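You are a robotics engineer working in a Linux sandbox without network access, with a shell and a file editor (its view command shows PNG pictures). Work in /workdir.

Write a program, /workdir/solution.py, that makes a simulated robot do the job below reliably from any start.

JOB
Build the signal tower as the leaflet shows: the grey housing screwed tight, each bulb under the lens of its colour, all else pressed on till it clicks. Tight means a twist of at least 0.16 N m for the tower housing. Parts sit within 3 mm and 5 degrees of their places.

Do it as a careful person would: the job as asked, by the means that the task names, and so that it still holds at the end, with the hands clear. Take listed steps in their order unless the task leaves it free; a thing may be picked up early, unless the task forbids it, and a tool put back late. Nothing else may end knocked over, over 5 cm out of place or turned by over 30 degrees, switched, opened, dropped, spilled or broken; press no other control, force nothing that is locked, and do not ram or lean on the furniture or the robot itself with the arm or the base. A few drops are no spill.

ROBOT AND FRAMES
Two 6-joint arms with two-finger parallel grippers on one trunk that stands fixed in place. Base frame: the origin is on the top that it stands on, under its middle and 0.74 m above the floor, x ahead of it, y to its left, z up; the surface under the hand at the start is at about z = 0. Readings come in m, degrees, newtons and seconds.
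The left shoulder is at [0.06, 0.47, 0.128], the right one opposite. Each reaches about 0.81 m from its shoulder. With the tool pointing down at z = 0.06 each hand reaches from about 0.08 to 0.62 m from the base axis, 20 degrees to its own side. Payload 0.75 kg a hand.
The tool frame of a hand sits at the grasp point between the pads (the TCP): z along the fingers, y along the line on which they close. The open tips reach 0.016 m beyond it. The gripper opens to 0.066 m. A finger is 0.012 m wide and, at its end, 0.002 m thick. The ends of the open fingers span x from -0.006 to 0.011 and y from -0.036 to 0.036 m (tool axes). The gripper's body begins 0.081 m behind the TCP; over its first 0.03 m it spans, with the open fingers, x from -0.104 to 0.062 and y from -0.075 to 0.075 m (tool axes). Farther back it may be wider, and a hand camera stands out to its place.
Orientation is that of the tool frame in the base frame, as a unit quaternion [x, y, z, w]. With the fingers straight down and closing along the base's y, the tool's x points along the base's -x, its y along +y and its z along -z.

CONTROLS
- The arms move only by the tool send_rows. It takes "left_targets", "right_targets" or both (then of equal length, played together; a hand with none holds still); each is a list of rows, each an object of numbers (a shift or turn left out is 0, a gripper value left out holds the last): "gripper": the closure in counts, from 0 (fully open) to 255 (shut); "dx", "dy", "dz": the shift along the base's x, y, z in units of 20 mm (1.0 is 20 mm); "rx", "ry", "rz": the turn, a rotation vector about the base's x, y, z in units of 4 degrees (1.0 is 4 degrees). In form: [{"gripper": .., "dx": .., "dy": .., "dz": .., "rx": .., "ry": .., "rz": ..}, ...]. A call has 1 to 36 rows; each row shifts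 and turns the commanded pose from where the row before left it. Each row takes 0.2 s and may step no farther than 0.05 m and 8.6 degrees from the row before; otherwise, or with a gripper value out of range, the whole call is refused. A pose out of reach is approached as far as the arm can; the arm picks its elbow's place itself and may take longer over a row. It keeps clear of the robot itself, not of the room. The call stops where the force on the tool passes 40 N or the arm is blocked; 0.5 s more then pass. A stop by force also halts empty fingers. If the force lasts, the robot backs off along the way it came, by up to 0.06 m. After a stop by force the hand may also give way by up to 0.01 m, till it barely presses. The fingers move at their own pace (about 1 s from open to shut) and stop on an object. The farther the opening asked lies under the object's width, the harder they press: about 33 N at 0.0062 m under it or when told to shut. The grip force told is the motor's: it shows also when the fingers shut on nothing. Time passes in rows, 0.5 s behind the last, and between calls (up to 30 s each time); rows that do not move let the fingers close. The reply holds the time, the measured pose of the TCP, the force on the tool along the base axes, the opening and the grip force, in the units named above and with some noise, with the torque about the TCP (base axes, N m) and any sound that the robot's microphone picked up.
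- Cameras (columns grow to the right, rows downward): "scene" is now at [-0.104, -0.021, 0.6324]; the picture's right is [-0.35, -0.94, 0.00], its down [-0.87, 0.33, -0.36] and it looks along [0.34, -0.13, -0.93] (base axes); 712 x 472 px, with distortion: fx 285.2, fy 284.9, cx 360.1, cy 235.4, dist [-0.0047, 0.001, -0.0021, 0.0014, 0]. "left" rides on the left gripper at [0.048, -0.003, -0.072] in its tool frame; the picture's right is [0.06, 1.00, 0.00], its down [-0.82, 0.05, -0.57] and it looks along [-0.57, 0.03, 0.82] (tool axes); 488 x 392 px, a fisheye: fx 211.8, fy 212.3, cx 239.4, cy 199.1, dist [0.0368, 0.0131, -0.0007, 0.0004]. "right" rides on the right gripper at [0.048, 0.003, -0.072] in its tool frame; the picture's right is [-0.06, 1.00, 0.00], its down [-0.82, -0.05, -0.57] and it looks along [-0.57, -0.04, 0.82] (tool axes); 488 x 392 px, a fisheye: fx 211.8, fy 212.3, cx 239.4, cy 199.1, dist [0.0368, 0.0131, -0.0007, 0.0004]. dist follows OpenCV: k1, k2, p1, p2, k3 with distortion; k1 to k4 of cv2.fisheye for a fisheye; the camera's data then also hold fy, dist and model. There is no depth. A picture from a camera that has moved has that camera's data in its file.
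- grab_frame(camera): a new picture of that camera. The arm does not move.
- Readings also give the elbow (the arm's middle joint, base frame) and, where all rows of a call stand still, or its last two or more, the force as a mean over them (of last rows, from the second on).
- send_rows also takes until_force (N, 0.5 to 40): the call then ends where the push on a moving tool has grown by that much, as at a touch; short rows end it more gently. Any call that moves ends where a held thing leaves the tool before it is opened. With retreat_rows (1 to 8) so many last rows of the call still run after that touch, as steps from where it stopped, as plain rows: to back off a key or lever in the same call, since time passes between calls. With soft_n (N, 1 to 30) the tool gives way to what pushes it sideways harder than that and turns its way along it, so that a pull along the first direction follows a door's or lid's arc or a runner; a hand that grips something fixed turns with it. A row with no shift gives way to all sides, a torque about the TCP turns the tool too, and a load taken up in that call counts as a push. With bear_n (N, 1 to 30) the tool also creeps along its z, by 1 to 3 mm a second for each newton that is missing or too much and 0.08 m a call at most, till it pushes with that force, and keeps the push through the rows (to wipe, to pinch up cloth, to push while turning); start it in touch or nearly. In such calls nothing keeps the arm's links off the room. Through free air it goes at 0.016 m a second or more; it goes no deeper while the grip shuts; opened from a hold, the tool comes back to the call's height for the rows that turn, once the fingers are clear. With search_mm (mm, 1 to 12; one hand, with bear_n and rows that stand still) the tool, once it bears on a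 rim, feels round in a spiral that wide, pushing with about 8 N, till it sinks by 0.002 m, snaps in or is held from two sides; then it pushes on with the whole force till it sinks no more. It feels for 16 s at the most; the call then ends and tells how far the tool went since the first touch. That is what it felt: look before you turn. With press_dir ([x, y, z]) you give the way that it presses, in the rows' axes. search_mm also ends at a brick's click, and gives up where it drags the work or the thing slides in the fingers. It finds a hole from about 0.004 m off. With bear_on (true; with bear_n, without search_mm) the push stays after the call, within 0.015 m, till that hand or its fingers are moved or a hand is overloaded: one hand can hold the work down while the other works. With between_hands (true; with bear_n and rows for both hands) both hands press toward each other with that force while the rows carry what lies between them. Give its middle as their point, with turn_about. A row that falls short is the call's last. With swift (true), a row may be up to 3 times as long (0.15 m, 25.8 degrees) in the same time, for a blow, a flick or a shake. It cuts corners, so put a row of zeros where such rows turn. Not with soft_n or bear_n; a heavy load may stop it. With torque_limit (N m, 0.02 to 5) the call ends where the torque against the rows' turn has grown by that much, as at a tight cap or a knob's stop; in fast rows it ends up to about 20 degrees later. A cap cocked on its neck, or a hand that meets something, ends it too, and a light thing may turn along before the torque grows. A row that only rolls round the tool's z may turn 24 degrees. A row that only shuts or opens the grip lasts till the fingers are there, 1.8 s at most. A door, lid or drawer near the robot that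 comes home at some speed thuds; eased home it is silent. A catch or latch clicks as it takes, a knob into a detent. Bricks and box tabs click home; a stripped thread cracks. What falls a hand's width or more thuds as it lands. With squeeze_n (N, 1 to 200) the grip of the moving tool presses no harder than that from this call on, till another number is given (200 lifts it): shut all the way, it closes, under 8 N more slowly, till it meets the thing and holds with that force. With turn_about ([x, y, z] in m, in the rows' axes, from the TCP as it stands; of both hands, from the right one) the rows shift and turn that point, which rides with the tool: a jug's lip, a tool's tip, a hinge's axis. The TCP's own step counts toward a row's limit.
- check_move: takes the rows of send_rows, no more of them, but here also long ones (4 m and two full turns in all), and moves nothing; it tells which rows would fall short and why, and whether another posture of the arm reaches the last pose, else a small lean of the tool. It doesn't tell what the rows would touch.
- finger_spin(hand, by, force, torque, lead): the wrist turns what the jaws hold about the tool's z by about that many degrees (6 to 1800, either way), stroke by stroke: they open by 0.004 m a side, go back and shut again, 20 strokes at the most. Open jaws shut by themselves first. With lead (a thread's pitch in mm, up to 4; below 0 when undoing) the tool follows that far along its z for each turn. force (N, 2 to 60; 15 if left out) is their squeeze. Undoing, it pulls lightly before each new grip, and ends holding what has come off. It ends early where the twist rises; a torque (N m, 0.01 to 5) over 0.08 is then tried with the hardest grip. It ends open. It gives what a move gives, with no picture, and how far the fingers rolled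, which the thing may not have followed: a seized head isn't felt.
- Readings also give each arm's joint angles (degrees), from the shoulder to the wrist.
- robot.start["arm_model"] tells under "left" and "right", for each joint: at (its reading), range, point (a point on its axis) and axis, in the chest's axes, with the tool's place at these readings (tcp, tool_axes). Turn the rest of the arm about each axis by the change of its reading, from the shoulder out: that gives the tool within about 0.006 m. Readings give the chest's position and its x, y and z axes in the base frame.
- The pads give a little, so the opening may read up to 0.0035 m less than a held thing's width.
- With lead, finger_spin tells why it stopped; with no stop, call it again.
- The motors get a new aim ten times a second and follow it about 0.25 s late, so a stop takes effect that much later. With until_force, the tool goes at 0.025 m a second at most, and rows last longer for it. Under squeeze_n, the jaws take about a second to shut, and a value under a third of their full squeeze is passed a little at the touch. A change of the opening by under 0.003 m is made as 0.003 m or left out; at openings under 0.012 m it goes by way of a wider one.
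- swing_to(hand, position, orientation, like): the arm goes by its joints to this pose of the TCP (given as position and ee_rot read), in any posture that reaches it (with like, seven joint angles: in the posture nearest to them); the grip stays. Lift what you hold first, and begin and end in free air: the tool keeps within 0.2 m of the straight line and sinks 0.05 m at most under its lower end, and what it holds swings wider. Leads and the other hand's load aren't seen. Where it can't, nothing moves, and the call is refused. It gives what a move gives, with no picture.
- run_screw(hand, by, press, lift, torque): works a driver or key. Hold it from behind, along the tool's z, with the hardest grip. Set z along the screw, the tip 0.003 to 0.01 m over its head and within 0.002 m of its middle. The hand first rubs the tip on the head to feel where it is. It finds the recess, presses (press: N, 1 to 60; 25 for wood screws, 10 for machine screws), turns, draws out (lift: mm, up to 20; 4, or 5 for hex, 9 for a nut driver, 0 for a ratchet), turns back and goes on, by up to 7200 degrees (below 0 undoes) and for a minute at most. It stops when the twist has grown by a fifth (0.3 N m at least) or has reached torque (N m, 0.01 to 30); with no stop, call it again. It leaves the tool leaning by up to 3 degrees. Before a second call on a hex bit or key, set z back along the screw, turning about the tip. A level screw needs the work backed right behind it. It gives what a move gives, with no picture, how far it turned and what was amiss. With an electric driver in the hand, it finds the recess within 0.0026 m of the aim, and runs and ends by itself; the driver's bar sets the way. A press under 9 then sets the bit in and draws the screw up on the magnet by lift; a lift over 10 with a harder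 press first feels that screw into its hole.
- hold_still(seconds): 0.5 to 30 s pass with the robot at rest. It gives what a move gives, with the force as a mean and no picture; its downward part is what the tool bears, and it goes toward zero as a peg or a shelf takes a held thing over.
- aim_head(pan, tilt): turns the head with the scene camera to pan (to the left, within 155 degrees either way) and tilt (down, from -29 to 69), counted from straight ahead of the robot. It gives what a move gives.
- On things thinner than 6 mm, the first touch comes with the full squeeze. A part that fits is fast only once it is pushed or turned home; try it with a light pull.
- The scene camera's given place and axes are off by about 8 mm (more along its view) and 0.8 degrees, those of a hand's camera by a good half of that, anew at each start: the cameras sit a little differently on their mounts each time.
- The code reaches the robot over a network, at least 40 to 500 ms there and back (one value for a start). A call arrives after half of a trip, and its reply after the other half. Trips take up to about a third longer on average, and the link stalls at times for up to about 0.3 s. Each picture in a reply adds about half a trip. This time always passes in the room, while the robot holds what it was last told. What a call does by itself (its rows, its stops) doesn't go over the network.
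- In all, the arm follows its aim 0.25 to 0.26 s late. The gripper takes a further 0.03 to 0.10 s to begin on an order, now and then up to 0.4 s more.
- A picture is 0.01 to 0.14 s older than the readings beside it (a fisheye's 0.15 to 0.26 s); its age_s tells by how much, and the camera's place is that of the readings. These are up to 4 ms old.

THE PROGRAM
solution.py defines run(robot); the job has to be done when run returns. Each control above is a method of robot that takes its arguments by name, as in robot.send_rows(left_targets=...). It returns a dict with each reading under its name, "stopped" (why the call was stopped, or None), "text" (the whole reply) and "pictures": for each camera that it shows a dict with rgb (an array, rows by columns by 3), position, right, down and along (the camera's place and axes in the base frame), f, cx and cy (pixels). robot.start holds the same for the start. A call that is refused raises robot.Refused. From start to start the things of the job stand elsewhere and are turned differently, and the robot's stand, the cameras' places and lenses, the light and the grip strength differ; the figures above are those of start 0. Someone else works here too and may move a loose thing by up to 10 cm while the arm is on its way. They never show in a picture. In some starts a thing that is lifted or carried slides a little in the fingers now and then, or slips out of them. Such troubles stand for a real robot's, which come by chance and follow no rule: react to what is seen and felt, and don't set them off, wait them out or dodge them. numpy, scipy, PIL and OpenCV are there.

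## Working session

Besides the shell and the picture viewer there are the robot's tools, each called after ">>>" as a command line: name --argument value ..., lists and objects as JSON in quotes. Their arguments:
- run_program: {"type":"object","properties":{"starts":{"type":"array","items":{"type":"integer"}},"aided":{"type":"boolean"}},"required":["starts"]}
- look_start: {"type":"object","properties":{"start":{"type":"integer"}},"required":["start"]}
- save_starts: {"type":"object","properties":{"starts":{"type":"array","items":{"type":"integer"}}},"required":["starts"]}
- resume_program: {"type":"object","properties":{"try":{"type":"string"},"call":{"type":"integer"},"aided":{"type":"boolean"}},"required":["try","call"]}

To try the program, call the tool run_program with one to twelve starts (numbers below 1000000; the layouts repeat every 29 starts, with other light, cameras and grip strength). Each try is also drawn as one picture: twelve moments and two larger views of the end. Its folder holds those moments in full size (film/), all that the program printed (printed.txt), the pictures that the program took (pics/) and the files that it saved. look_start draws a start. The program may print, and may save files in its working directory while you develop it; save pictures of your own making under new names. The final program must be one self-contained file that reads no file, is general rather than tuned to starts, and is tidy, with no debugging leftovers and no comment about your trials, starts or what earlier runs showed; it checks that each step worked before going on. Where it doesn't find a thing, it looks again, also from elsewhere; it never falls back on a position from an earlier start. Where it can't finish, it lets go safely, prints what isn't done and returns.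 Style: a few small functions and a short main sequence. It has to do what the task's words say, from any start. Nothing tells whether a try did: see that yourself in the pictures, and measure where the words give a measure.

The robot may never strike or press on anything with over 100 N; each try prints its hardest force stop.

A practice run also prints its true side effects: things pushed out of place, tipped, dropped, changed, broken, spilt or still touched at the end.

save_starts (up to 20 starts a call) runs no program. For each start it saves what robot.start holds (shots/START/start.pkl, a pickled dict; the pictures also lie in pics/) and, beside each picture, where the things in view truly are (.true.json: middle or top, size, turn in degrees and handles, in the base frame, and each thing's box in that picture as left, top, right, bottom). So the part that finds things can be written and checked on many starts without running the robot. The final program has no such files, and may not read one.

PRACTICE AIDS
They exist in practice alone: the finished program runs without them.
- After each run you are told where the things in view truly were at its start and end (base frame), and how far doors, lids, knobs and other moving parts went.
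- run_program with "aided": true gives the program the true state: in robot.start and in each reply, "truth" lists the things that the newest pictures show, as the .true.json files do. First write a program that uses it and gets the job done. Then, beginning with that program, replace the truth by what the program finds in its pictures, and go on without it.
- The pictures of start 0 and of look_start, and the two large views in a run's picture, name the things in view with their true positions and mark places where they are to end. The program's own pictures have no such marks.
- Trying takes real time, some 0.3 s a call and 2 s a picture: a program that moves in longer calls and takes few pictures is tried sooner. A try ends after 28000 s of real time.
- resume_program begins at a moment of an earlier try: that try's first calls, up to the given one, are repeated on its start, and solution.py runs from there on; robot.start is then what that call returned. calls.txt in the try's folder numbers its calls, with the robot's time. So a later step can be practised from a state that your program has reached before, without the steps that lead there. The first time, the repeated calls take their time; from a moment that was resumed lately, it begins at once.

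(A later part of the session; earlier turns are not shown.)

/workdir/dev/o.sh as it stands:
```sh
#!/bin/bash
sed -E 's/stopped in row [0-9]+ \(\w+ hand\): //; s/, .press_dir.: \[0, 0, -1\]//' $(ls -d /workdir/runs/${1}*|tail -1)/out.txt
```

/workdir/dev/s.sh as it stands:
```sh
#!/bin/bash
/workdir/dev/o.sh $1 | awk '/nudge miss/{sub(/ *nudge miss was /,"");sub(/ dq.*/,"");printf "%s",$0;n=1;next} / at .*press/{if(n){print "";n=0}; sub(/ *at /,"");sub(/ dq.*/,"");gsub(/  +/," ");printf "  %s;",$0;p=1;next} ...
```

```bash
cd /workdir && dev/s.sh 027_start37 | cut -c1-260
```

```text
PLAN housing at [ 143.7 -188.     0. ] right 0 cost 3.2 None 0.0s
[0. 1.][0.1 1.2][-0.2 -0.8][-0. -0.]
  [-0. -0.7 6.3] tilt [-0. 0.3] press 0;
PLAN green bulb at [75.4 16.7  8. ] left 58 cost 1.6 None 0.1s
[ 0.3 -0.7][-0.3 -0.3]
  [0.7 0.2 1.3] tilt [ 0.2 -0.5] press 0;  [0.7 0.1 1.1] tilt [ 0.2 -0.4] press 8;  [0.8 0.1 0.8] tilt [ 0.3 -0.5] press 14; HEARD: snap  [ 0.8 0.1 -0.2] tilt [ 0.2 -0.5] press 20;  [0.6 0.1 0. ] tilt [ 0.2 -0.4] press 5;
PLAN green lens at [ 188.8 -108.1    0. ] right 0 cost 0.3 None 0.1s
[-1.1 -0.5][-0.3 -0.5]
  [-0.6 -0.7 2.4] tilt [0.1 0.5] press 0;  [-0.6 -0.5 2.2] tilt [0.1 0.5] press 8; HEARD: snap  [-0.7 -0.4 0.9] tilt [0.1 0.5] press 14;  [-0.6 -0.4 0.9] tilt [0.1 0.5] press 5;
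PLAN yellow bulb at [  19.7 -115.     8. ] right -128 cost 3.9 [211.4 145.1   8. ] 0.5s
PLAN yellow bulb at [215.8 143.4   8. ] left 58 cost 1.3 None 0.0s
[-0.9 -0.1][-0.7  0.1][-0.2  0.1]
  [-0.1 -0.3 6.4] tilt [-0. 0.2] press 0;  [1.2 0.1 2. ] tilt [-0.4 -0.2] press 8;  [ 1.2 -0. 1.8] tilt [-0.4 -0.2] press 14;  [1.2 0. 1.7] tilt [-0.4 -0.3] press 20; HEARD: snap  [1.4 0. 0.6] tilt [-0.5 -0.2] press 26;  [1. 0.1 0.9] tilt [-0.4 -0.4] press 5;
PLAN yellow lens at [ 53.4 333.6  -0. ] left 30 cost 0.9 None 0.1s
[ 0.7 -1. ][0.2 0.3]
  [0. 0.8 1.8] tilt [ 0.2 -0.5] press 0;  [0.3 0.7 1.5] tilt [ 0.2 -0.4] press 8;  [0.5 0.5 1.1] tilt [ 0.1 -0.3] press 14; HEARD: snap  [0.5 0.2 0.1] tilt [-0.2 -0.1] press 20;  [0.1 0.2 0.3] tilt [-0.1 -0.1] press 5;
PLAN red bulb at [144.2 -45.2   8. ] left 58 cost 2.3 None 0.0s
[0.  0.6][0.1 0.5][-0.1  0.3]
  [ 0.3 -0. 2.1] tilt [ 0.5 -0.7] press 0;  [ 0.5 -0.1 1.9] tilt [ 0.6 -0.6] press 8; HEARD: snap  [0.8 0. 0.8] tilt [ 0.4 -0.7] press 14; HEARD: pop  [ 0.5 -0.1 0.8] tilt [ 0.5 -0.7] press 5;  [ 1.3 -0.7 -3.9] tilt [ 0.3 -1.1] press 8;  [ 1.4 -0.6 -4. ] tilt 
  #269 t446 l 2r press<snaps_in  F [ 0.1 -0.2  0.7] Tz 0.03 w 14.9 the force on the tool passed its limit at 41 N (the readings are from after the 
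  [ 1.1 0.5 -4.2] tilt [ 0.3 -0.7] press 38;  [ 1.1 0.6 -4.4] tilt [ 0.2 -0.7] press 5; HEARD: snap
PLAN red lens at [ 266.3 -176.8    0. ] right -15 cost 0.3 None 0.0s
[-0.3  1.5][-0.3 -1.2][-0.4  0.5][-0.2  0.4]
  [-0.3 0.6 3.2] tilt [-0.1 0.5] press 0;  [-0.4 0.2 1.9] tilt [-0.1 0.5] press 8;  [-0.5 -0.3 1.9] tilt [-0. 0.5] press 14; HEARD: snap  [-0.3 -1.6 1.1] tilt [-0.1 0.9] press 20;  [-0.1 -1.6 1.1] tilt [-0.1 0.9] press 5;
PLAN buzzer at [338.8 228.4   0. ] left -15 cost 0.5 None 0.0s
PRINT Mishap: the left arm fell short.
PLAN buzzer at [337.  227.9   0. ] left 30 cost 0.8 None 0.0s
[1.3 0.5][-0.2  0.1]
  [-0.5 -0.3 3.4] tilt [ 0.6 -0. ] press 0;  [-0.3 -0.2 1. ] tilt [ 0.6 -0.2] press 8;  [-0.2 -0.3 0.8] tilt [ 0.5 -0.1] press 14; HEARD: snap, pop  [ 0.4 0. -0.1] tilt [ 0.1 -0.2] press 20; HEARD: snap  [0. 0.2 0.1] tilt [ 0.3 -0.3] press 5;
PLAN cover at [158.7  34.    0. ] right -15 cost 0.4 None 0.1s
[-0.1  0.3]
  [-0.1 1.3 1.1] tilt [0. 0.2] press 0;  [-0.4 1.6 0.6] tilt [0.2 0.2] press 8;  [-0.4 1.6 0.5] tilt [0.2 0.2] press 14;  [-0.4 1.6 0.5] tilt [0.2 0.2] press 20;  [-0.3 1.6 -0.4] tilt [0.2 0.2] press 26;  [-0.4 1.4 -0.8] tilt [0.2 0.2] press 32;  [-0.5 0.6 -7.
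  [0. 1. 2.9] tilt [0.1 0.6] press 0;  [-0. 1.5 -2.2] tilt [0.1 1.5] press 8;  [ 0.1 0.7 -5. ] tilt [0.2 1.9] press 14;  [ 0.1 0.6 -5.2] tilt [0.2 2. ] press 20;  [ 0. 0.5 -5.4] tilt [0.2 2. ] press 26;  [-0.3 0.4 -5.7] tilt [0.3 2.1] press 32;
  #394 t637 r 2r press<snaps_in  F [ 1.1 -4.2  1.1] Tz -0.07 w 48.8 the force on the tool passed its limit at 40 N (the readings are from after the
  [-0.2 0.5 -5.5] tilt [0.3 2.1] press 38;  [-0.1 0.5 -5.4] tilt [0.3 2.1] press 5;[-0.1  1.3][-0.3  0.5][ 0.4 -0.6][ 1.2 -0.5][ 1.2 -0.4][0.7 0.1][0.4 0.1]
  [ 1.8 -0.2 0.6] tilt [0.4 0.3] press 0;  [ 1.5 0.6 -4.4] tilt [0.6 0.9] press 8;  [ 0.7 0.6 -5.4] tilt [0.6 1. ] press 14;  [ 0.6 0.5 -5.7] tilt [0.6 1. ] press 20;  [ 0.5 0.5 -5.9] tilt [0.6 1. ] press 26;
  #410 t656 r 2r press<snaps_in  F [ 1.  -3.4  0.8] Tz -0.03 w 48.6 the force on the tool passed its limit at 40 N (the readings are from after the
  [ 0.7 0.3 -5.7] tilt [0.9 1.1] press 32;  [ 0.7 0.4 -5.6] tilt [0.9 1.1] press 5;[0.5 0.7][-0.2  0.1]
  [-0.7 2.4 0.6] tilt [0.5 0.5] press 0;  [-1.1 2.5 -5.2] tilt [0.5 1.2] press 8;  [-0.7 2.3 -5.5] tilt [0.3 1.4] press 14;  [-0.6 2.2 -5.7] tilt [0.2 1.4] press 20;  [-0.6 2.1 -5.8] tilt [0.2 1.4] press 26;
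  #421 t669 r 2r press<snaps_in  F [-0.5 -5.7 -2.4] Tz 0.02 w 48.6 the force on the tool passed its limit at 40 N (the readings are from after the
  [-0.5 1.8 -5.5] tilt [0.1 1.4] press 32;  [-0.5 1.9 -5.5] tilt [0.1 1.4] press 5;[-0.3 -0.1]
  [-0.6 -0.8 0.8] tilt [0.4 0.9] press 0;  [-0.7 -0.4 -4.9] tilt [0.6 1.7] press 8;  [-0.4 -0.2 -5.9] tilt [0.5 1.8] press 14;  [-0.3 -0.3 -6. ] tilt [0.4 1.8] press 20;  [-0.3 -0.6 -6.1] tilt [0.2 1.8] press 26;
  #431 t681 r 2r press<snaps_in  F [-0.6 -4.1  1.6] Tz 0.03 w 48.6 the force on the tool passed its limit at 40 N (the readings are from after the
  [-0.3 -1.2 -5.7] tilt [0.2 1.8] press 32;  [-0.3 -1. -5.5] tilt [0.2 1.8] press 5;
PRINT Mishap: the cover does not snap in.
PLAN cover at [158.4  35.4   0. ] right 15 cost 0.5 None 0.1s
[0.4 0.5][ 0.2 -0.7][1.  0.9][-1.7 -1. ][ 0.2 -0.1]
  [ 0.4 -0.5 5.7] tilt [-0.2 -0.2] press 0;  [ 1. -0.3 3.6] tilt [-0.2 0.1] press 8;  [ 0.8 -0.1 0.9] tilt [-0.2 0.4] press 14;  [ 0. -0.6 -0.4] tilt [-0.1 0.5] press 20; HEARD: snap  [-0.4 -0.4 -1.5] tilt [0. 0.7] press 26;  [-0.2 -0.5 -1.5] tilt [-0.1 0.7] p
  #486 t760 r 2r press<press_on_top  F [ 0.3 -3.1 -2.5] Tz 0.00 w 0.0 the force on the tool passed its limit at 40 N (the readings are from after the
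  [ 71.7 -44.8 230.6] press 26;
PRINT The signal tower is built.
END real 2985
```

```bash
cd /workdir && dev/o.sh 027_start37 | awk '/PLAN cover/{c++} c==1' | cut -c1-230 | head -90
```

```text
PLAN cover at [158.7  34.    0. ] right -15 cost 0.4 None 0.1s
  #354 t579 l 23r follow<go  F [-1.6 -0.8 -3. ] Tz 0.00 w 66.0 
      miss [0.8 0.3 2.9] dq [ -9   1 -56  18  26 -57] q [  0 -25 110   0  95   0] sync 
  #355 t586 r 30r follow<go  F [-1.2 -3.9 -2.2] Tz -0.05 w 65.5 
      miss [-0.9 -1.5  4.1] dq [ -6 -99  97  33 -59 -29] q [ 73  31  71  15  75 -80] sync 
  #356 LOOK right 0.1s gl:0.80 cov:0.99[ 3.   0.1 -1. ]tilt 0.0/0.0 hou:0.61 bas:0.80
  #357 t588 r 7r follow<move  F [-0.6 -2.8 -2. ] Tz 0.05 w 65.5 
      miss [ 3.5 -0.4 -4.6] dq [-46  51   7  26 -35 -37] q [ 73  34  76  16  68 -83] sync 
  #358 t590 r 4r follow<move  F [2.  9.9 0. ] Tz 0.00 w 65.5 
      miss [0.5 2.3 1.6] dq [  0  -1 -27  10 -28 -20] q [ 73  34  76  16  68 -83] sync 
  #359 LOOK right 0.1s cov:0.94[ 3.7 -0.3 -1. ]tilt 0.0/0.0 bas:0.71
  #360 t592 r 6r follow<move  F [-0.7 -4.5 -2.3] Tz -0.02 w 65.5 
      miss [-0.6 -2.  -0.4] dq [  6 -26  52 -15 -11  19] q [ 73  36  78  16  64 -84] sync 
  #361 t593 r 3r follow<move  F [-0.6 -1.9 -1.1] Tz 0.06 w 65.5 
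      miss [0.5 1.1 1.9] dq [ -1  -4 -32  -6  17  19] q [ 73  36  78  16  64 -84] sync 
  #362 t594 r 3r follow<move  F [1.3 4.1 0.3] Tz 0.05 w 65.5 
      miss [0.  2.  1.6] dq [ 12  -4 -29 -16 -14  32] q [ 73  36  78  16  64 -84] sync 
  #363 t596 r 3r follow<move  F [-0.7 -5.8 -2.2] Tz -0.07 w 65.5 
      miss [-0.1  0.6 -1.2] dq [  4  17  -5  -1 -18  11] q [ 73  36  78  16  64 -84] sync 
  #364 LOOK right 0.1s cov:0.67[ 3.5 -0.3 -1. ]tilt 0.0/0.0
  #365 t598 r 1r grip<carry_out  F [ 2.2  5.9 -0.2] Tz 0.06 w 48.8 
  #366 t600 r 8r follow<move  F [-0.9 -4.1 -1.8] Tz -0.04 w 48.8 
      miss [0.2 1.2 2.2] dq [  1  -7 -30   3   5  -9] q [ 73  31  71  15  74 -81] sync 
  #367 LOOK right 0.4s cov:0.58[ 3.3 -0.1 -0.4]tilt 0.6/0.0 hou:0.62 bas:0.72 | held cov [3.  0.  9.4] sl -14.8 y 0.0 slip 0.3
  #368 t605 r 19r follow<go  F [-0.6 -2.6 -3. ] Tz -0.05 w 48.8 
      miss [-0.3 -4.  -1. ] dq [ 15 -37  61 -28  48  -2] q [89 12 64  0 89 -1] sync 
  #369 t607 r 6r follow<move  F [-0.3  3.   3. ] Tz 0.02 w 48.8 
      miss [0.8 0.9 3.6] dq [  6  19 -92 -35  57  -5] q [89 11 71  0 83 -1] sync 
  #370 LOOK right 0.4s cov:0.59[ 1.1  0.9 -0.9]tilt 0.5/0.0 buz:0.78[ 0.1  2.3 -0.4]tilt 0.1/0.0 | held cov [2.9 0.1 9.8] sl -14.6 y 0.1 slip 0.5
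  #371 t610 r 7r follow<move  F [-0.9  3.8  3.5] Tz -0.06 w 48.8 
      miss [-0.7 -1.1 -0.7] dq [  0  -9  20  20   8 -12] q [88  3 82  0 80 -2] sync 
  #372 t611 r 4r follow<move  F [-1.   4.8  1.7] Tz -0.01 w 48.8 
      miss [-0.9 -0.4  0.1] dq [ 4  4 -9 18 22  2] q [88  1 88  1 75 -2] sync 
  #373 LOOK right 0.5s rl:0.61 yl:0.59 gl:0.63 cov:0.81[ 0.3 -1.6 -3.4]tilt 13.0/0.0 buz:0.65[ 0.2  2.2 -0.7]tilt 0.6/0.0 hou:0.55 bas:0.99 | held cov [ 5.5  0.1 11.6] sl -2.3 y 0.1 slip 2.2
  #374 t614 r 6r follow<move  F [-0.9 -5.6 -5.4] Tz -0.04 w 48.8 
      miss [-1.   0.4 -3.1] dq [16 33 13 -6 -3  3] q [89 11 74  0 92 -1] sync 
  #375 t616 r 4r follow<move  F [-0.7  2.6 -0.2] Tz -0.03 w 48.8 
      miss [-0.1  0.2  0.2] dq [  4   0  -3  -5  -3 -18] q [89 11 74  0 92 -1] sync 
      nudge miss was [-0.1  0.3] dq none
== checkpoint cover over call 375 t 616 real 2310
  #376 t617 r 4r press<line_up  F [-0.7 -1.   2.6] Tz -0.04 w 48.8 
      at [-0.1  1.3  1.1] tilt [0.  0.2] press 0 dq [ -4 136   1   8 -15   5]
  #377 t618 r 2r press<snaps_in  F [-0.6  0.1 13.5] Tz -0.09 w 48.8 
      at [-0.4  1.6  0.6] tilt [0.2 0.2] press 8 dq [-4  3  5 16 -8 -3]
  #378 t619 r 2r press<snaps_in  F [-0.6  2.7 21.7] Tz -0.03 w 48.8 
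      at [-0.4  1.6  0.5] tilt [0.2 0.2] press 14 dq [ 0  0  2  0 -2  0]
  #379 t620 r 2r press<snaps_in  F [ 0.   7.5 30.8] Tz 0.00 w 48.8 
      at [-0.4  1.6  0.5] tilt [0.2 0.2] press 20 dq [0 0 0 0 0 0]
  #380 t621 r 2r press<snaps_in  F [ 0.2  9.6 36.4] Tz 0.05 w 48.8 
      at [-0.3  1.6 -0.4] tilt [0.2 0.2] press 26 dq [ -2  -1  19   1 -18 -34]
  #381 t622 r 2r press<snaps_in  F [ 0.2  9.5 38. ] Tz 0.09 w 48.8 
      at [-0.4  1.4 -0.8] tilt [0.2 0.2] press 32 dq [  1  -5  14   0 -10   1]
  #382 t623 r 2r press<snaps_in  F [ 0.5  1.8 30.9] Tz 0.05 w 48.9 
      at [-0.5  0.6 -7. ] tilt [0.3 1.3] press 38 dq [-4 62 30  8 13 13]
  #383 t624 r 2r press<snaps_in  F [ 0.3 -4.8  7.5] Tz -0.03 w 48.8 
      at [-0.2  1.  -6.8] tilt [0.2 1.7] press 5 dq [  1  42 -63  -8  62   1]
  #384 t626 r 4r follow<move  F [-0.1  1.3 -2. ] Tz 0.00 w 48.6 
      miss [ 0.2  2.  -3.9] dq [  2  79 -37  -8  16   8] q [88 13 71  0 94 -2] sync 
  #385 t627 r 4r follow<move  F [ 0.   1.2 -0.6] Tz -0.01 w 48.6 
      miss [-0.3  0.5 -0.7] dq [  4  -1  16   1 -28  23] q [89 11 74  0 92 -1] sync 
  #386 LOOK right 0.4s rl:0.51 yl:0.64 cov:0.62[ 0.   0.1 -8.7]tilt 0.9/9.0 buz:0.57[ 0.3  2.1 -0.8]tilt 0.6/0.0 bas:0.97 | held cov [ 3.6  0.1 10.6] sl -2.5 y 0.1 slip 2.2
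  #387 t629 r 3r nudge<line_up  F [-0.7  2.8 -0.4] Tz -0.01 w 48.6 
      nudge miss was [-0.4  2.5] dq [ -2  -5  -1   1  70 -10]
      nudge miss was [-0.4 -0.1] dq none
== checkpoint cover over call 387 t 629 real 2403
  #388 t631 r 4r press<line_up  F [-0.4 -4.7 -1. ] Tz 0.01 w 48.6 
      at [0.  1.  2.9] tilt [0.1 0.6] press 0 dq [-10 117   3   9 -31  -9]
  #389 t632 r 2r press<snaps_in  F [ 0.4 -3.2  0.5] Tz -0.01 w 48.6 
      at [-0.   1.5 -2.2] tilt [0.1 1.5] press 8 dq [ 1 68  0  0 13  1]
  #390 t633 r 2r press<snaps_in  F [-0.2  2.1 10.5] Tz -0.02 w 48.8 
      at [ 0.1  0.7 -5. ] tilt [0.2 1.9] press 14 dq [-7 11 38  9 -9 -6]
  #391 t634 r 2r press<snaps_in  F [-0.7 -6.3 12. ] Tz -0.04 w 48.6 
      at [ 0.1  0.6 -5.2] tilt [0.2 2. ] press 20 dq [  0  12 -13   0  18   0]
  #392 t635 r 2r press<snaps_in  F [ 0.2 -0.6 20.6] Tz -0.05 w 48.6 
      at [ 0.   0.5 -5.4] tilt [0.2 2. ] press 26 dq [ 1 -2  7  0 -5  1]
  #393 t636 r 2r press<snaps_in  F [-0.2 -1.6 27.3] Tz -0.03 w 48.6 
      at [-0.3  0.4 -5.7] tilt [0.3 2.1] press 32 dq [0 3 1 8 4 0]
  #394 t637 r 2r press<snaps_in  F [ 1.1 -4.2  1.1] Tz -0.07 w 48.8 the force on the tool passed its limit at 40 N (the readings are from after the
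      at [-0.2  0.5 -5.5] tilt [0.3 2.1] press 38 dq [-1  2 -7  0  5 -1]
  #395 t638 r 2r press<snaps_in  F [1.4 1.7 9.9] Tz 0.00 w 48.6 
      at [-0.1  0.5 -5.4] tilt [0.3 2.1] press 5 dq [-1  0 -2  0  2 -1]
  #396 t640 r 4r follow<move  F [-0.5  0.8 -1.2] Tz -0.02 w 48.6 
      miss [-0.3 -2.2 -1.3] dq [-16 -19  53  41   7 -15] q [88 13 72  0 95 -1] sync [-0.  -2.1 -1.  -0.3  0.   0. ]
  #397 t641 r 4r follow<move  F [-0.9  4.3  1.4] Tz 0.01 w 48.6 
      miss [0.  1.  1.4] dq [-21  10 -39  44  10  -8] q [88 10 75  0 92 -2] sync [ 0.1  0.5  0.6  0.1  0.4 -0. ]
  #398 LOOK right 0.5s rl:0.51 yl:0.65 cov:0.56[ 0.6 -0.4 -9.9]tilt 1.8/4.0 bas:0.99 | held cov [ 3.7  0.1 10.9] sl -1.9 y 0.1 slip 0.3
  #399 t643 r 3r nudge<line_up  F [ 0.   3.3 -1.2] Tz -0.01 w 48.6 
      nudge miss was [-0.1  1.3] dq [  7 -11  12  -9   7   6]
  #400 t644 r 3r nudge<line_up  F [-0.3 -3.1 -4.1] Tz -0.05 w 48.6 
      nudge miss was [-0.3  0.5] dq [-10   3  -8   1  38 -10]
```

```bash
cd /workdir && dev/o.sh 027_start37 | awk '/PLAN buzzer/{c++} c==1' | cut -c1-230 | head -40; cat dev/show.py
```

```text
PLAN buzzer at [338.8 228.4   0. ] left -15 cost 0.5 None 0.0s
  #305 t502 r 20r follow<go  F [-0.6  0.2 -3. ] Tz 0.04 w 65.5 
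      miss [ 1.6  0.8 -1.8] dq [ 42  40   3 -25 -25  39] q [  0 -25 110   0  95   0] sync 
  #306 t506 l 13r follow<go  F [-1.9 -0.1 -3. ] Tz 0.00 w 65.8 
      miss [-0.7  3.  -0.1] dq [ 38 -18  14 -35  47  -9] q [-45  -1 118  10  51 -35] sync 
  #307 LOOK left 0.1s buz:0.91[ 5.3 -1.7 -0.8]tilt 0.0/0.0 fin:0.96
  #308 t508 l 7r follow<move  F [-0.3  0.5 -0.4] Tz 0.00 w 65.8 
      miss [1.8 0.7 0.4] dq [ 33   0  -6 -11 -16  -2] q [-45   4 122  11  42 -38] sync 
  #309 LOOK left 0.1s buz:0.87[ 5.7 -1.7 -0.8]tilt 0.0/0.0 fin:0.98
  #310 t510 l 6r follow<move  F [ 0.3 -0.9 -2.5] Tz -0.06 w 65.8 
      miss [-1.1 -0.1 -1.6] dq [-16  12  22  19 -27 -30] q [-45   7 124  13  36 -40] sync 
  #311 t511 l 3r follow<move  F [-0.6 -0.8 -1.9] Tz -0.05 w 65.8 
      miss [ 0.2 -0.1  0.4] dq [  5  -9   6  -7 -17  12] q [-45   7 124  13  36 -40] sync 
  #312 LOOK left 0.1s buz:0.84[ 5.4 -1.7 -0.8]tilt 0.0/0.0 fin:1.00
  #313 t514 l 1r grip<carry_out  F [ 2.3 -0.7 -0.3] Tz 0.02 w 47.9 
  #314 t516 l 8r follow<move  F [ 4.6 -3.3  0.9] Tz 0.00 w 47.9 
      miss [ 0.3 -0.5 -0.8] dq [ -1  28 -21  -6  14 -21] q [-45  -1 118  10  51 -35] sync 
  #315 LOOK left 0.4s buz:0.91[ 4.  -1.2  0.2]tilt 0.1/0.0 | held buz [ 4.   0.1 10. ] sl -14.8 y -0.0 slip 0.9
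  #316 t521 l 22r follow<go  F [  1.2 -18.7   7.8] Tz -0.03 w 47.9 
      miss [ -3.5   1.5 -10.6] dq [ -37 -489 1168    2 -562   48] q [-89  46  11   0 108   1] sync 
PRINT Mishap: the left arm fell short.
  #317 t526 l 22r follow<go  F [-1.6  0.7 -2.9] Tz -0.05 w 47.9 
      miss [ 0.2  1.5 -0.6] dq [ 39  -7  16 -48  -7  79] q [-45  -1 118  10  51 -35] sync 
  #318 LOOK left 0.4s buz:0.96[ 4.2 -1.1  0.5]tilt 1.2/1.0 | held buz [ 6.4  0.  21.6] sl -13.6 y 0.1 slip 11.8
  #319 t529 l 7r follow<move  F [ 0.2  0.8 -1.9] Tz -0.06 w 47.9 
      miss [ 0.7  1.  -0.2] dq [ 18  -3  11   7 -16   0] q [-45   5 121  10  42 -36] sync 
  #320 LOOK left 0.4s buz:0.90[ 4.1 -1.7 -0.1]tilt 0.1/1.0 | held buz [ 6.4 -0.  21.6] sl -13.7 y 0.2 slip 0.1
  #321 t531 l 4r follow<move  F [ 0.8 -0.9 -0.3] Tz 0.02 w 47.9 
      miss [-0.4 -0.2  1.1] dq [ -7 -23   6  -1   4 -17] q [-45   6 122  11  40 -37] sync 
  #322 t532 l 1r grip<back_off  F [ 0.6 -0.6 -2. ] Tz -0.05 w 65.8 
  #323 t534 l 8r follow<move  F [ 0.8 -0.4 -1.1] Tz 0.01 w 65.8 
      miss [-0.3  0.1  0.1] dq [  0 -12  14  -3 -15 -13] q [-45  -2 115   8  55 -34] sync 
  #324 LOOK left 0.1s buz:0.94[ 4.9 -2.  -0.8]tilt 0.0/0.0 fin:0.97
  #325 LOOK scene 0.2s rl:1.00[ 0.3  2.3 -0.5]tilt 0.3/0.0 yl:0.95 gl:0.89 hou:0.90 bas:0.94 cov:1.00 buz:0.97[ 5.  -2.1 -0.8]tilt 0.0/0.0
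import sys; sys.path.insert(0,'/workdir/dev'); from load import *; from mont import mont
import numpy as np,cv2
src=''.join(open(f).read() for f in sorted(glob.glob('/workdir/src/[a-z]_*.py')))+open('/workdir/dev/tail.py').read()
open('/tmp/_all.py','w').write(src); exec(compile(src,'/tmp/_all.py','exec'))
np.set_printoptions(precision=2)
class R0: n=0
def get(run,k):
    path=glob.glob(f'/workdir/runs/{run}*')[0]+f'/look_{k:03d}.pkl'; d=pickle.load(open(path,'rb')); d['more']={}
    pickle.dump(d,open('/tmp/_d.pkl','wb')); b,_=restore(R0(),'/tmp/_d.pkl'); cam=d['camera']
    op=b.arms[cam].opening if cam!='scene' else OPEN
    v=b.world.view(cam,d['picture'],op) if 'left foot' in b.world.slots else None
    return b,v,cam,d
def pic(run,k,focus=None,size=420,redo=True):
    b,v,cam,d=get(run,k); w=b.world
    if redo: print(k,{n:round(float(s),2) for n,s in w.observe(cam,v).items()})
    E=[w.edges_of(cam,v,n) for n in (focus or w.holder) if n in w.holder]; E=[e for e in E if len(e.points)]
    im=draw(v,E,size=size) if focus and E else draw(v,E,sc=size/392)
    cv2.putText(im,str(k),(3,14),0,0.5,(0,255,255),1); return im
if __name__=='__main__':
    a=sys.argv; focus=a[3].split(',') if len(a)>3 and a[3] else None
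    mont([pic(a[1],k,focus,int(a[5]) if len(a)>5 else 420) for k in eval(a[2])],int(a[4]) if len(a)>4 else 3)
```

```bash
cd /workdir && python3 dev/show.py 027_start37 "[367,370,373,386]" "cover" 2 520 && cat src/d_map.py
```

```text
367 {'cover': 0.6, 'housing': 0.62, 'base': 0.72}
370 {'cover': 0.59, 'buzzer': 0.78}
373 {'red lens': 0.61, 'yellow lens': 0.6, 'green lens': 0.63, 'cover': 0.64, 'buzzer': 0.67, 'housing': 0.55, 'base': 0.99}
386 {'red lens': 0.51, 'yellow lens': 0.64, 'buzzer': 0.64, 'base': 0.97}


# ---------------------------------------------------------------- where everything is

def twists(pivot, R):
    """Turns a shift and a turn about pivot, given in the axes R, into those about the origin."""
    return np.block([[R, np.cross(pivot, R.T).T], [np.zeros((3, 3)), R]])


def flat_spread(shift, rotation=0.0):
    return [shift, shift, 0, 0, 0, rotation]


def bloom_of(view, name):
    """By how many pixels blur, shade and rounded rims may widen or narrow all edges of a part."""
    return 0.8 if name == "cover" else 0.25 if view.fisheye else 0.7


class Map:
    """One Kalman filter for the joints' errors, the cameras' mounts and the parts' poses.

    Each has a slot of six numbers. A held part's pose is kept in the frame of its tool."""

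    JOINT_SPREAD = np.array([1.2, 1.2, 1.2, 3, 3, 3]) * DEG
    DRIFT_SPREAD = np.array([0.02, 0.025, 0.025, 0.04, 0.04, 0.04]) * DEG

    def __init__(self, start):
        kinds = ("", " foot", " joints", " drift", " flange")
        names = [*SHAPES, "scene", *(hand + kind for hand in SHOULDERS for kind in kinds)]
        self.slots = {name: slice(6 * k, 6 * k + 6) for k, name in enumerate(names)}
        self.state, self.cover = np.zeros(6 * len(names)), np.zeros((6 * len(names),) * 2)
        self.rest, self.holder, self.angles, self.looked_at = {}, {}, {}, {}
        self.reset("scene", [0.008, 0.008, 0.012] + [DEG] * 3, Pose())
        for hand in SHOULDERS:
            tool = tool_reading(start, hand)
            self.angles[hand] = self.looked_at[hand] = angles_for(hand, tool)
            self.reset(hand, [0.005] * 3 + [0.005] * 3, tool.inv @ camera_pose(start["pictures"][hand]))
            self.reset(hand + " foot", [0.003] * 3 + [0.005, 0.005, 0], Pose(SHOULDERS[hand]))
            self.reset(hand + " flange", [0.0012] * 3 + [0] * 3, Pose())
            self.reset(hand + " joints", self.JOINT_SPREAD)
            self.reset(hand + " drift", self.DRIFT_SPREAD)

    def reset(self, name, spread, pose=None):
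        slot = self.slots[name]
        self.state[slot] = self.cover[slot] = self.cover[:, slot] = 0
        self.rest[name] = pose
        self.loosen(name, spread)

    def loosen(self, name, spread, pivot=None):
        """Allows for shifts, and for turns about the thing's origin or about pivot."""
        moves = np.diag(spread)
        if pivot is not None:
            moves = twists(pivot - self.local(name).p, np.eye(3)) @ moves
        self.cover[self.slots[name], self.slots[name]] += moves @ moves.T

    def put(self, name, pose, spread, holder=None):
        self.reset(name, spread, pose)
        self.holder[name] = holder

    def put_on_base(self, name, height, spread):
        """The part shares the base's place, and what is unsure about it."""
        self.put(name, Pose([*self.pose("base").p[:2], height]), np.zeros(6))
        own, base = (np.arange(2) + self.slots[n].start for n in (name, "base"))
        self.cover[own] = self.cover[base]
        self.cover[:, own] = self.cover[:, base]
        self.loosen(name, spread)

    def forget(self, name):
        self.holder.pop(name, None)

    def local(self, name):
        return self.rest[name].moved(*self.state[self.slots[name]].reshape(2, 3))

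    def joint_error(self, hand):
        return self.state[self.slots[hand + " joints"]] + self.state[self.slots[hand + " drift"]]

    def foot(self, hand):
        return self.local(hand + " foot") @ Pose(-SHOULDERS[hand])

    def tool(self, hand):
        wrist = chain(hand, self.angles[hand] + self.joint_error(hand))[0]
        return self.foot(hand) @ wrist @ self.local(hand + " flange")

    def reading_for(self, hand, tool):
        """The joints' readings at which the tool truly has this pose."""
        wrist = self.foot(hand).inv @ tool @ self.local(hand + " flange").inv
        return angles_for(hand, wrist) - self.joint_error(hand)

    def pose(self, name):
        return self.tool(self.holder[name]) @ self.local(name) if self.holder[name] else self.local(name)

    def parts(self, *but):
        return [(name, self.pose(name)) for name in self.holder if name not in but]

    def view(self, camera, picture, opening=OPEN):
        if camera == "scene":
            self.head = camera_pose(picture)
            view = View(camera, picture, self.camera_pose(camera))
            for hand, angles in self.angles.items():
                centres, radii = arm_balls(hand, angles)
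                view.hide_balls(centres[0], radii)
            return view
        self.let_drift(camera)
        view = View(camera, picture, self.camera_pose(camera))
        view.hide_fingers(self.tool(camera), opening)
        return view

    def carrier(self, camera):
        return self.head if camera == "scene" else self.tool(camera)

    def camera_pose(self, camera):
        return self.carrier(camera) @ self.local(camera)

    def let_drift(self, hand):
        """What a picture told about the joints holds the less, the farther they have moved."""
        kept = np.exp(-0.05 - np.linalg.norm(self.angles[hand] - self.looked_at[hand]))
        slot = self.slots[hand + " drift"]
        self.state[slot] *= kept
        self.cover[slot] *= kept
        self.cover[:, slot] *= kept
        self.loosen(hand + " drift", self.DRIFT_SPREAD * np.sqrt(1 - kept ** 2))
        self.looked_at[hand] = self.angles[hand]

    def slopes(self, camera, view, name, edges):
        """Pixels that the edges of a part, or of the fingers, move for each number of the state."""
        moves = sensitivity(view, edges)
        slopes = np.zeros((len(moves), len(self.state)))
        axes = self.carrier(camera).R
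        slopes[:, self.slots[camera]] = -moves @ twists(view.pose.p, axes)
        rides = name == "fingers" or self.holder[name]
        if name != "fingers":
            slopes[:, self.slots[name]] = moves @ twists(self.pose(name).p, axes if rides else np.eye(3))
        if camera != "scene" and not rides:
            slopes[:, self.slots[camera + " foot"]] = -moves @ twists(SHOULDERS[camera], np.eye(3))
            slopes[:, self.slots[camera + " flange"]] = -moves @ twists(self.tool(camera).p, axes)
            by_joint = jacobian(camera, self.angles[camera] + self.joint_error(camera), np.zeros(3))
            for kind in (" joints", " drift"):
                slopes[:, self.slots[camera + kind]] = -moves @ by_joint
        return slopes

    def correct(self, state, cover, slopes, offsets, weights):
        """Joins an earlier state with offsets measured from the present one."""
        weighted = slopes.T * weights
        self.cover = np.linalg.solve(np.eye(len(state)) + cover @ weighted @ slopes, cover)
        self.cover = (self.cover + self.cover.T) / 2
        self.state = state + self.cover @ weighted @ (offsets + slopes @ (self.state - state))

    def lock_on(self, camera, view, name):
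        """Looks for a part as far as it may be off, and moves the state to what is found."""
        pose, others = self.pose(name), self.parts(name)
        middle = np.tile(middle_of(name, pose), (2, 1))
        pixels = view.project(middle)
        slopes = self.slopes(camera, view, name, Edges(middle, pixels, np.eye(2)))
        span = min(60, 3 * np.sqrt(np.diag(slopes @ self.cover @ slopes.T).max()) + 2)
        score, pose = search(view, name, pose, span, others, (0.93, 1, 1.07) if span > 15 else (1,))
        if span > 8 and score > 0.3:
            score, pose = search(view, name, pose, 4, others, (0.96, 1, 1.04))
        if score < 0.5:
            return False
        offsets = view.project(middle_of(name, pose)) - pixels[0]
        self.correct(self.state, self.cover, slopes, offsets, np.full(2, 0.5))
        view.pose = self.camera_pose(camera)
        return True

    def edges_of(self, camera, view, name):
        if name == "fingers":
            return finger_outline(view, self.tool(camera), OPEN)
        if self.holder[name]:
            return outline(view, name, self.pose(name), spacing=3, held=True)[0]
        return outline(view, name, self.pose(name), self.parts(name), 4 if view.fisheye else 2)[0]

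    def fit(self, camera, view, names, state, cover):
        """Fits the edges of the named things; gives how well each then matches."""
        trust = 25 if view.fisheye else 8
        for reach in (4, 3, 2, 2):
            slopes, offsets, weights, scores = [], [], [], {}
            for name in names:
                edges = self.edges_of(camera, view, name)
                if len(edges.points) < 5:
                    scores[name] = 0
                    continue
                offset, clear = measure(view, edges, reach)
                weight = trust * clear / (1 + (3 * offset / reach) ** 2) / max(15, len(offset))
                rows = np.c_[self.slopes(camera, view, name, edges), offset]
                if name != "fingers":
                    share = 1 - (1 + bloom_of(view, name) ** 2 * weight.sum()) ** -0.5
                    rows -= share * weight @ rows / (weight.sum() + 1e-9)
                slopes.append(rows[:, :-1])
                offsets.append(rows[:, -1])
                weights.append(weight)
                scores[name] = match(view, edges, edges.pixels[:, None])[0]
            if slopes:
                self.correct(state, cover, np.vstack(slopes), np.hstack(offsets), np.hstack(weights))
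                view.pose = self.camera_pose(camera)
        return scores

    def observe(self, camera, view, fingers=False):
        """Learns from a picture; gives the names of the things that it shows where expected."""
        def rank(name):
            return "lens" not in name, np.linalg.norm(self.pose(name).p - view.pose.p)

        state, cover = self.state.copy(), self.cover.copy()
        names = [name for name in sorted(self.holder, key=rank)
                 if self.holder[name] in (None, camera) and (camera == "scene" or rank(name)[1] < 0.42)]
        names = [name for name in names if self.holder[name] or self.lock_on(camera, view, name)]
        names += ["fingers"] * fingers
        while names:
            scores = self.fit(camera, view, names, state, cover)
            if min(scores.values()) >= 0.5:
                return scores
            names.remove(min(scores, key=scores.get))
        self.state, self.cover = state, cover
        view.pose = self.camera_pose(camera)
        return {}

    def follow_slip(self, view, name, reach):
        """Looks whether a held part has slid or swung between the pads, and goes along with it."""
        tool, held = self.tool(self.holder[name]), self.local(name)
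        sight = unit((GRIP - tool.inv @ view.pose.p) * [1, 0, 1])
        slides = grid(np.arange(-reach, reach + 0.1, 0.5), np.arange(-reach, reach + 0.1)) * MM
        shifts = slides @ [np.cross(sight, [0, 1, 0]), sight]
        best = -np.inf, 0, held
        for swing in np.arange(-reach, reach + 0.1) * 3 * DEG:
            trial = Pose(GRIP, turn([0, swing, 0])) @ held.moved(-GRIP)
            edges = outline(view, name, tool @ trial, held=True)[0]
            if len(edges.points) > 10:
                slips = np.hypot(np.hypot(*slides.T), 0.02 * swing)
                pixels = view.project(edges.points[:, None] + shifts @ tool.R.T)
                scores = np.max([match(view, edges, pixels + wider * edges.normals[:, None], 1.2)
                                 for wider in np.array([-1.5, 0, 1.5]) * bloom_of(view, name)], 0)
                scores -= 8 * slips + 0.8 * np.sqrt(abs(slides[:, 1])) + 0.25 * np.sqrt(abs(swing))
                k = scores.argmax()
                best = max(best, (scores[k], slips[k], trial.moved(shifts[k])), key=lambda found: found[0])
        _, slip, pose = best
        self.rest[name], self.state[self.slots[name]] = pose, 0
        self.loosen(name, np.array([1, 0, 1, 0, 25, 0]) * (0.3 * MM + 0.6 * slip), GRIP)

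    def find_mount(self, hand, picture):
        """Finds where the camera really sits, from the open fingers in its picture."""
        state, cover = self.state.copy(), self.cover.copy()
        view, tool = View(hand, picture, self.camera_pose(hand)), self.tool(hand)
        edges = finger_outline(view, tool, OPEN)
        shifts = grid(*[np.arange(-16, 16.1, 1.6) * MM] * 3)
        scores = match(view, edges, view.project(edges.points[:, None] - shifts @ tool.R.T), 2.5)
        self.state[self.slots[hand]][:3] += shifts[scores.argmax()]
        view.pose = self.camera_pose(hand)
        return self.fit(hand, view, ["fingers"], state, cover)["fingers"]
```

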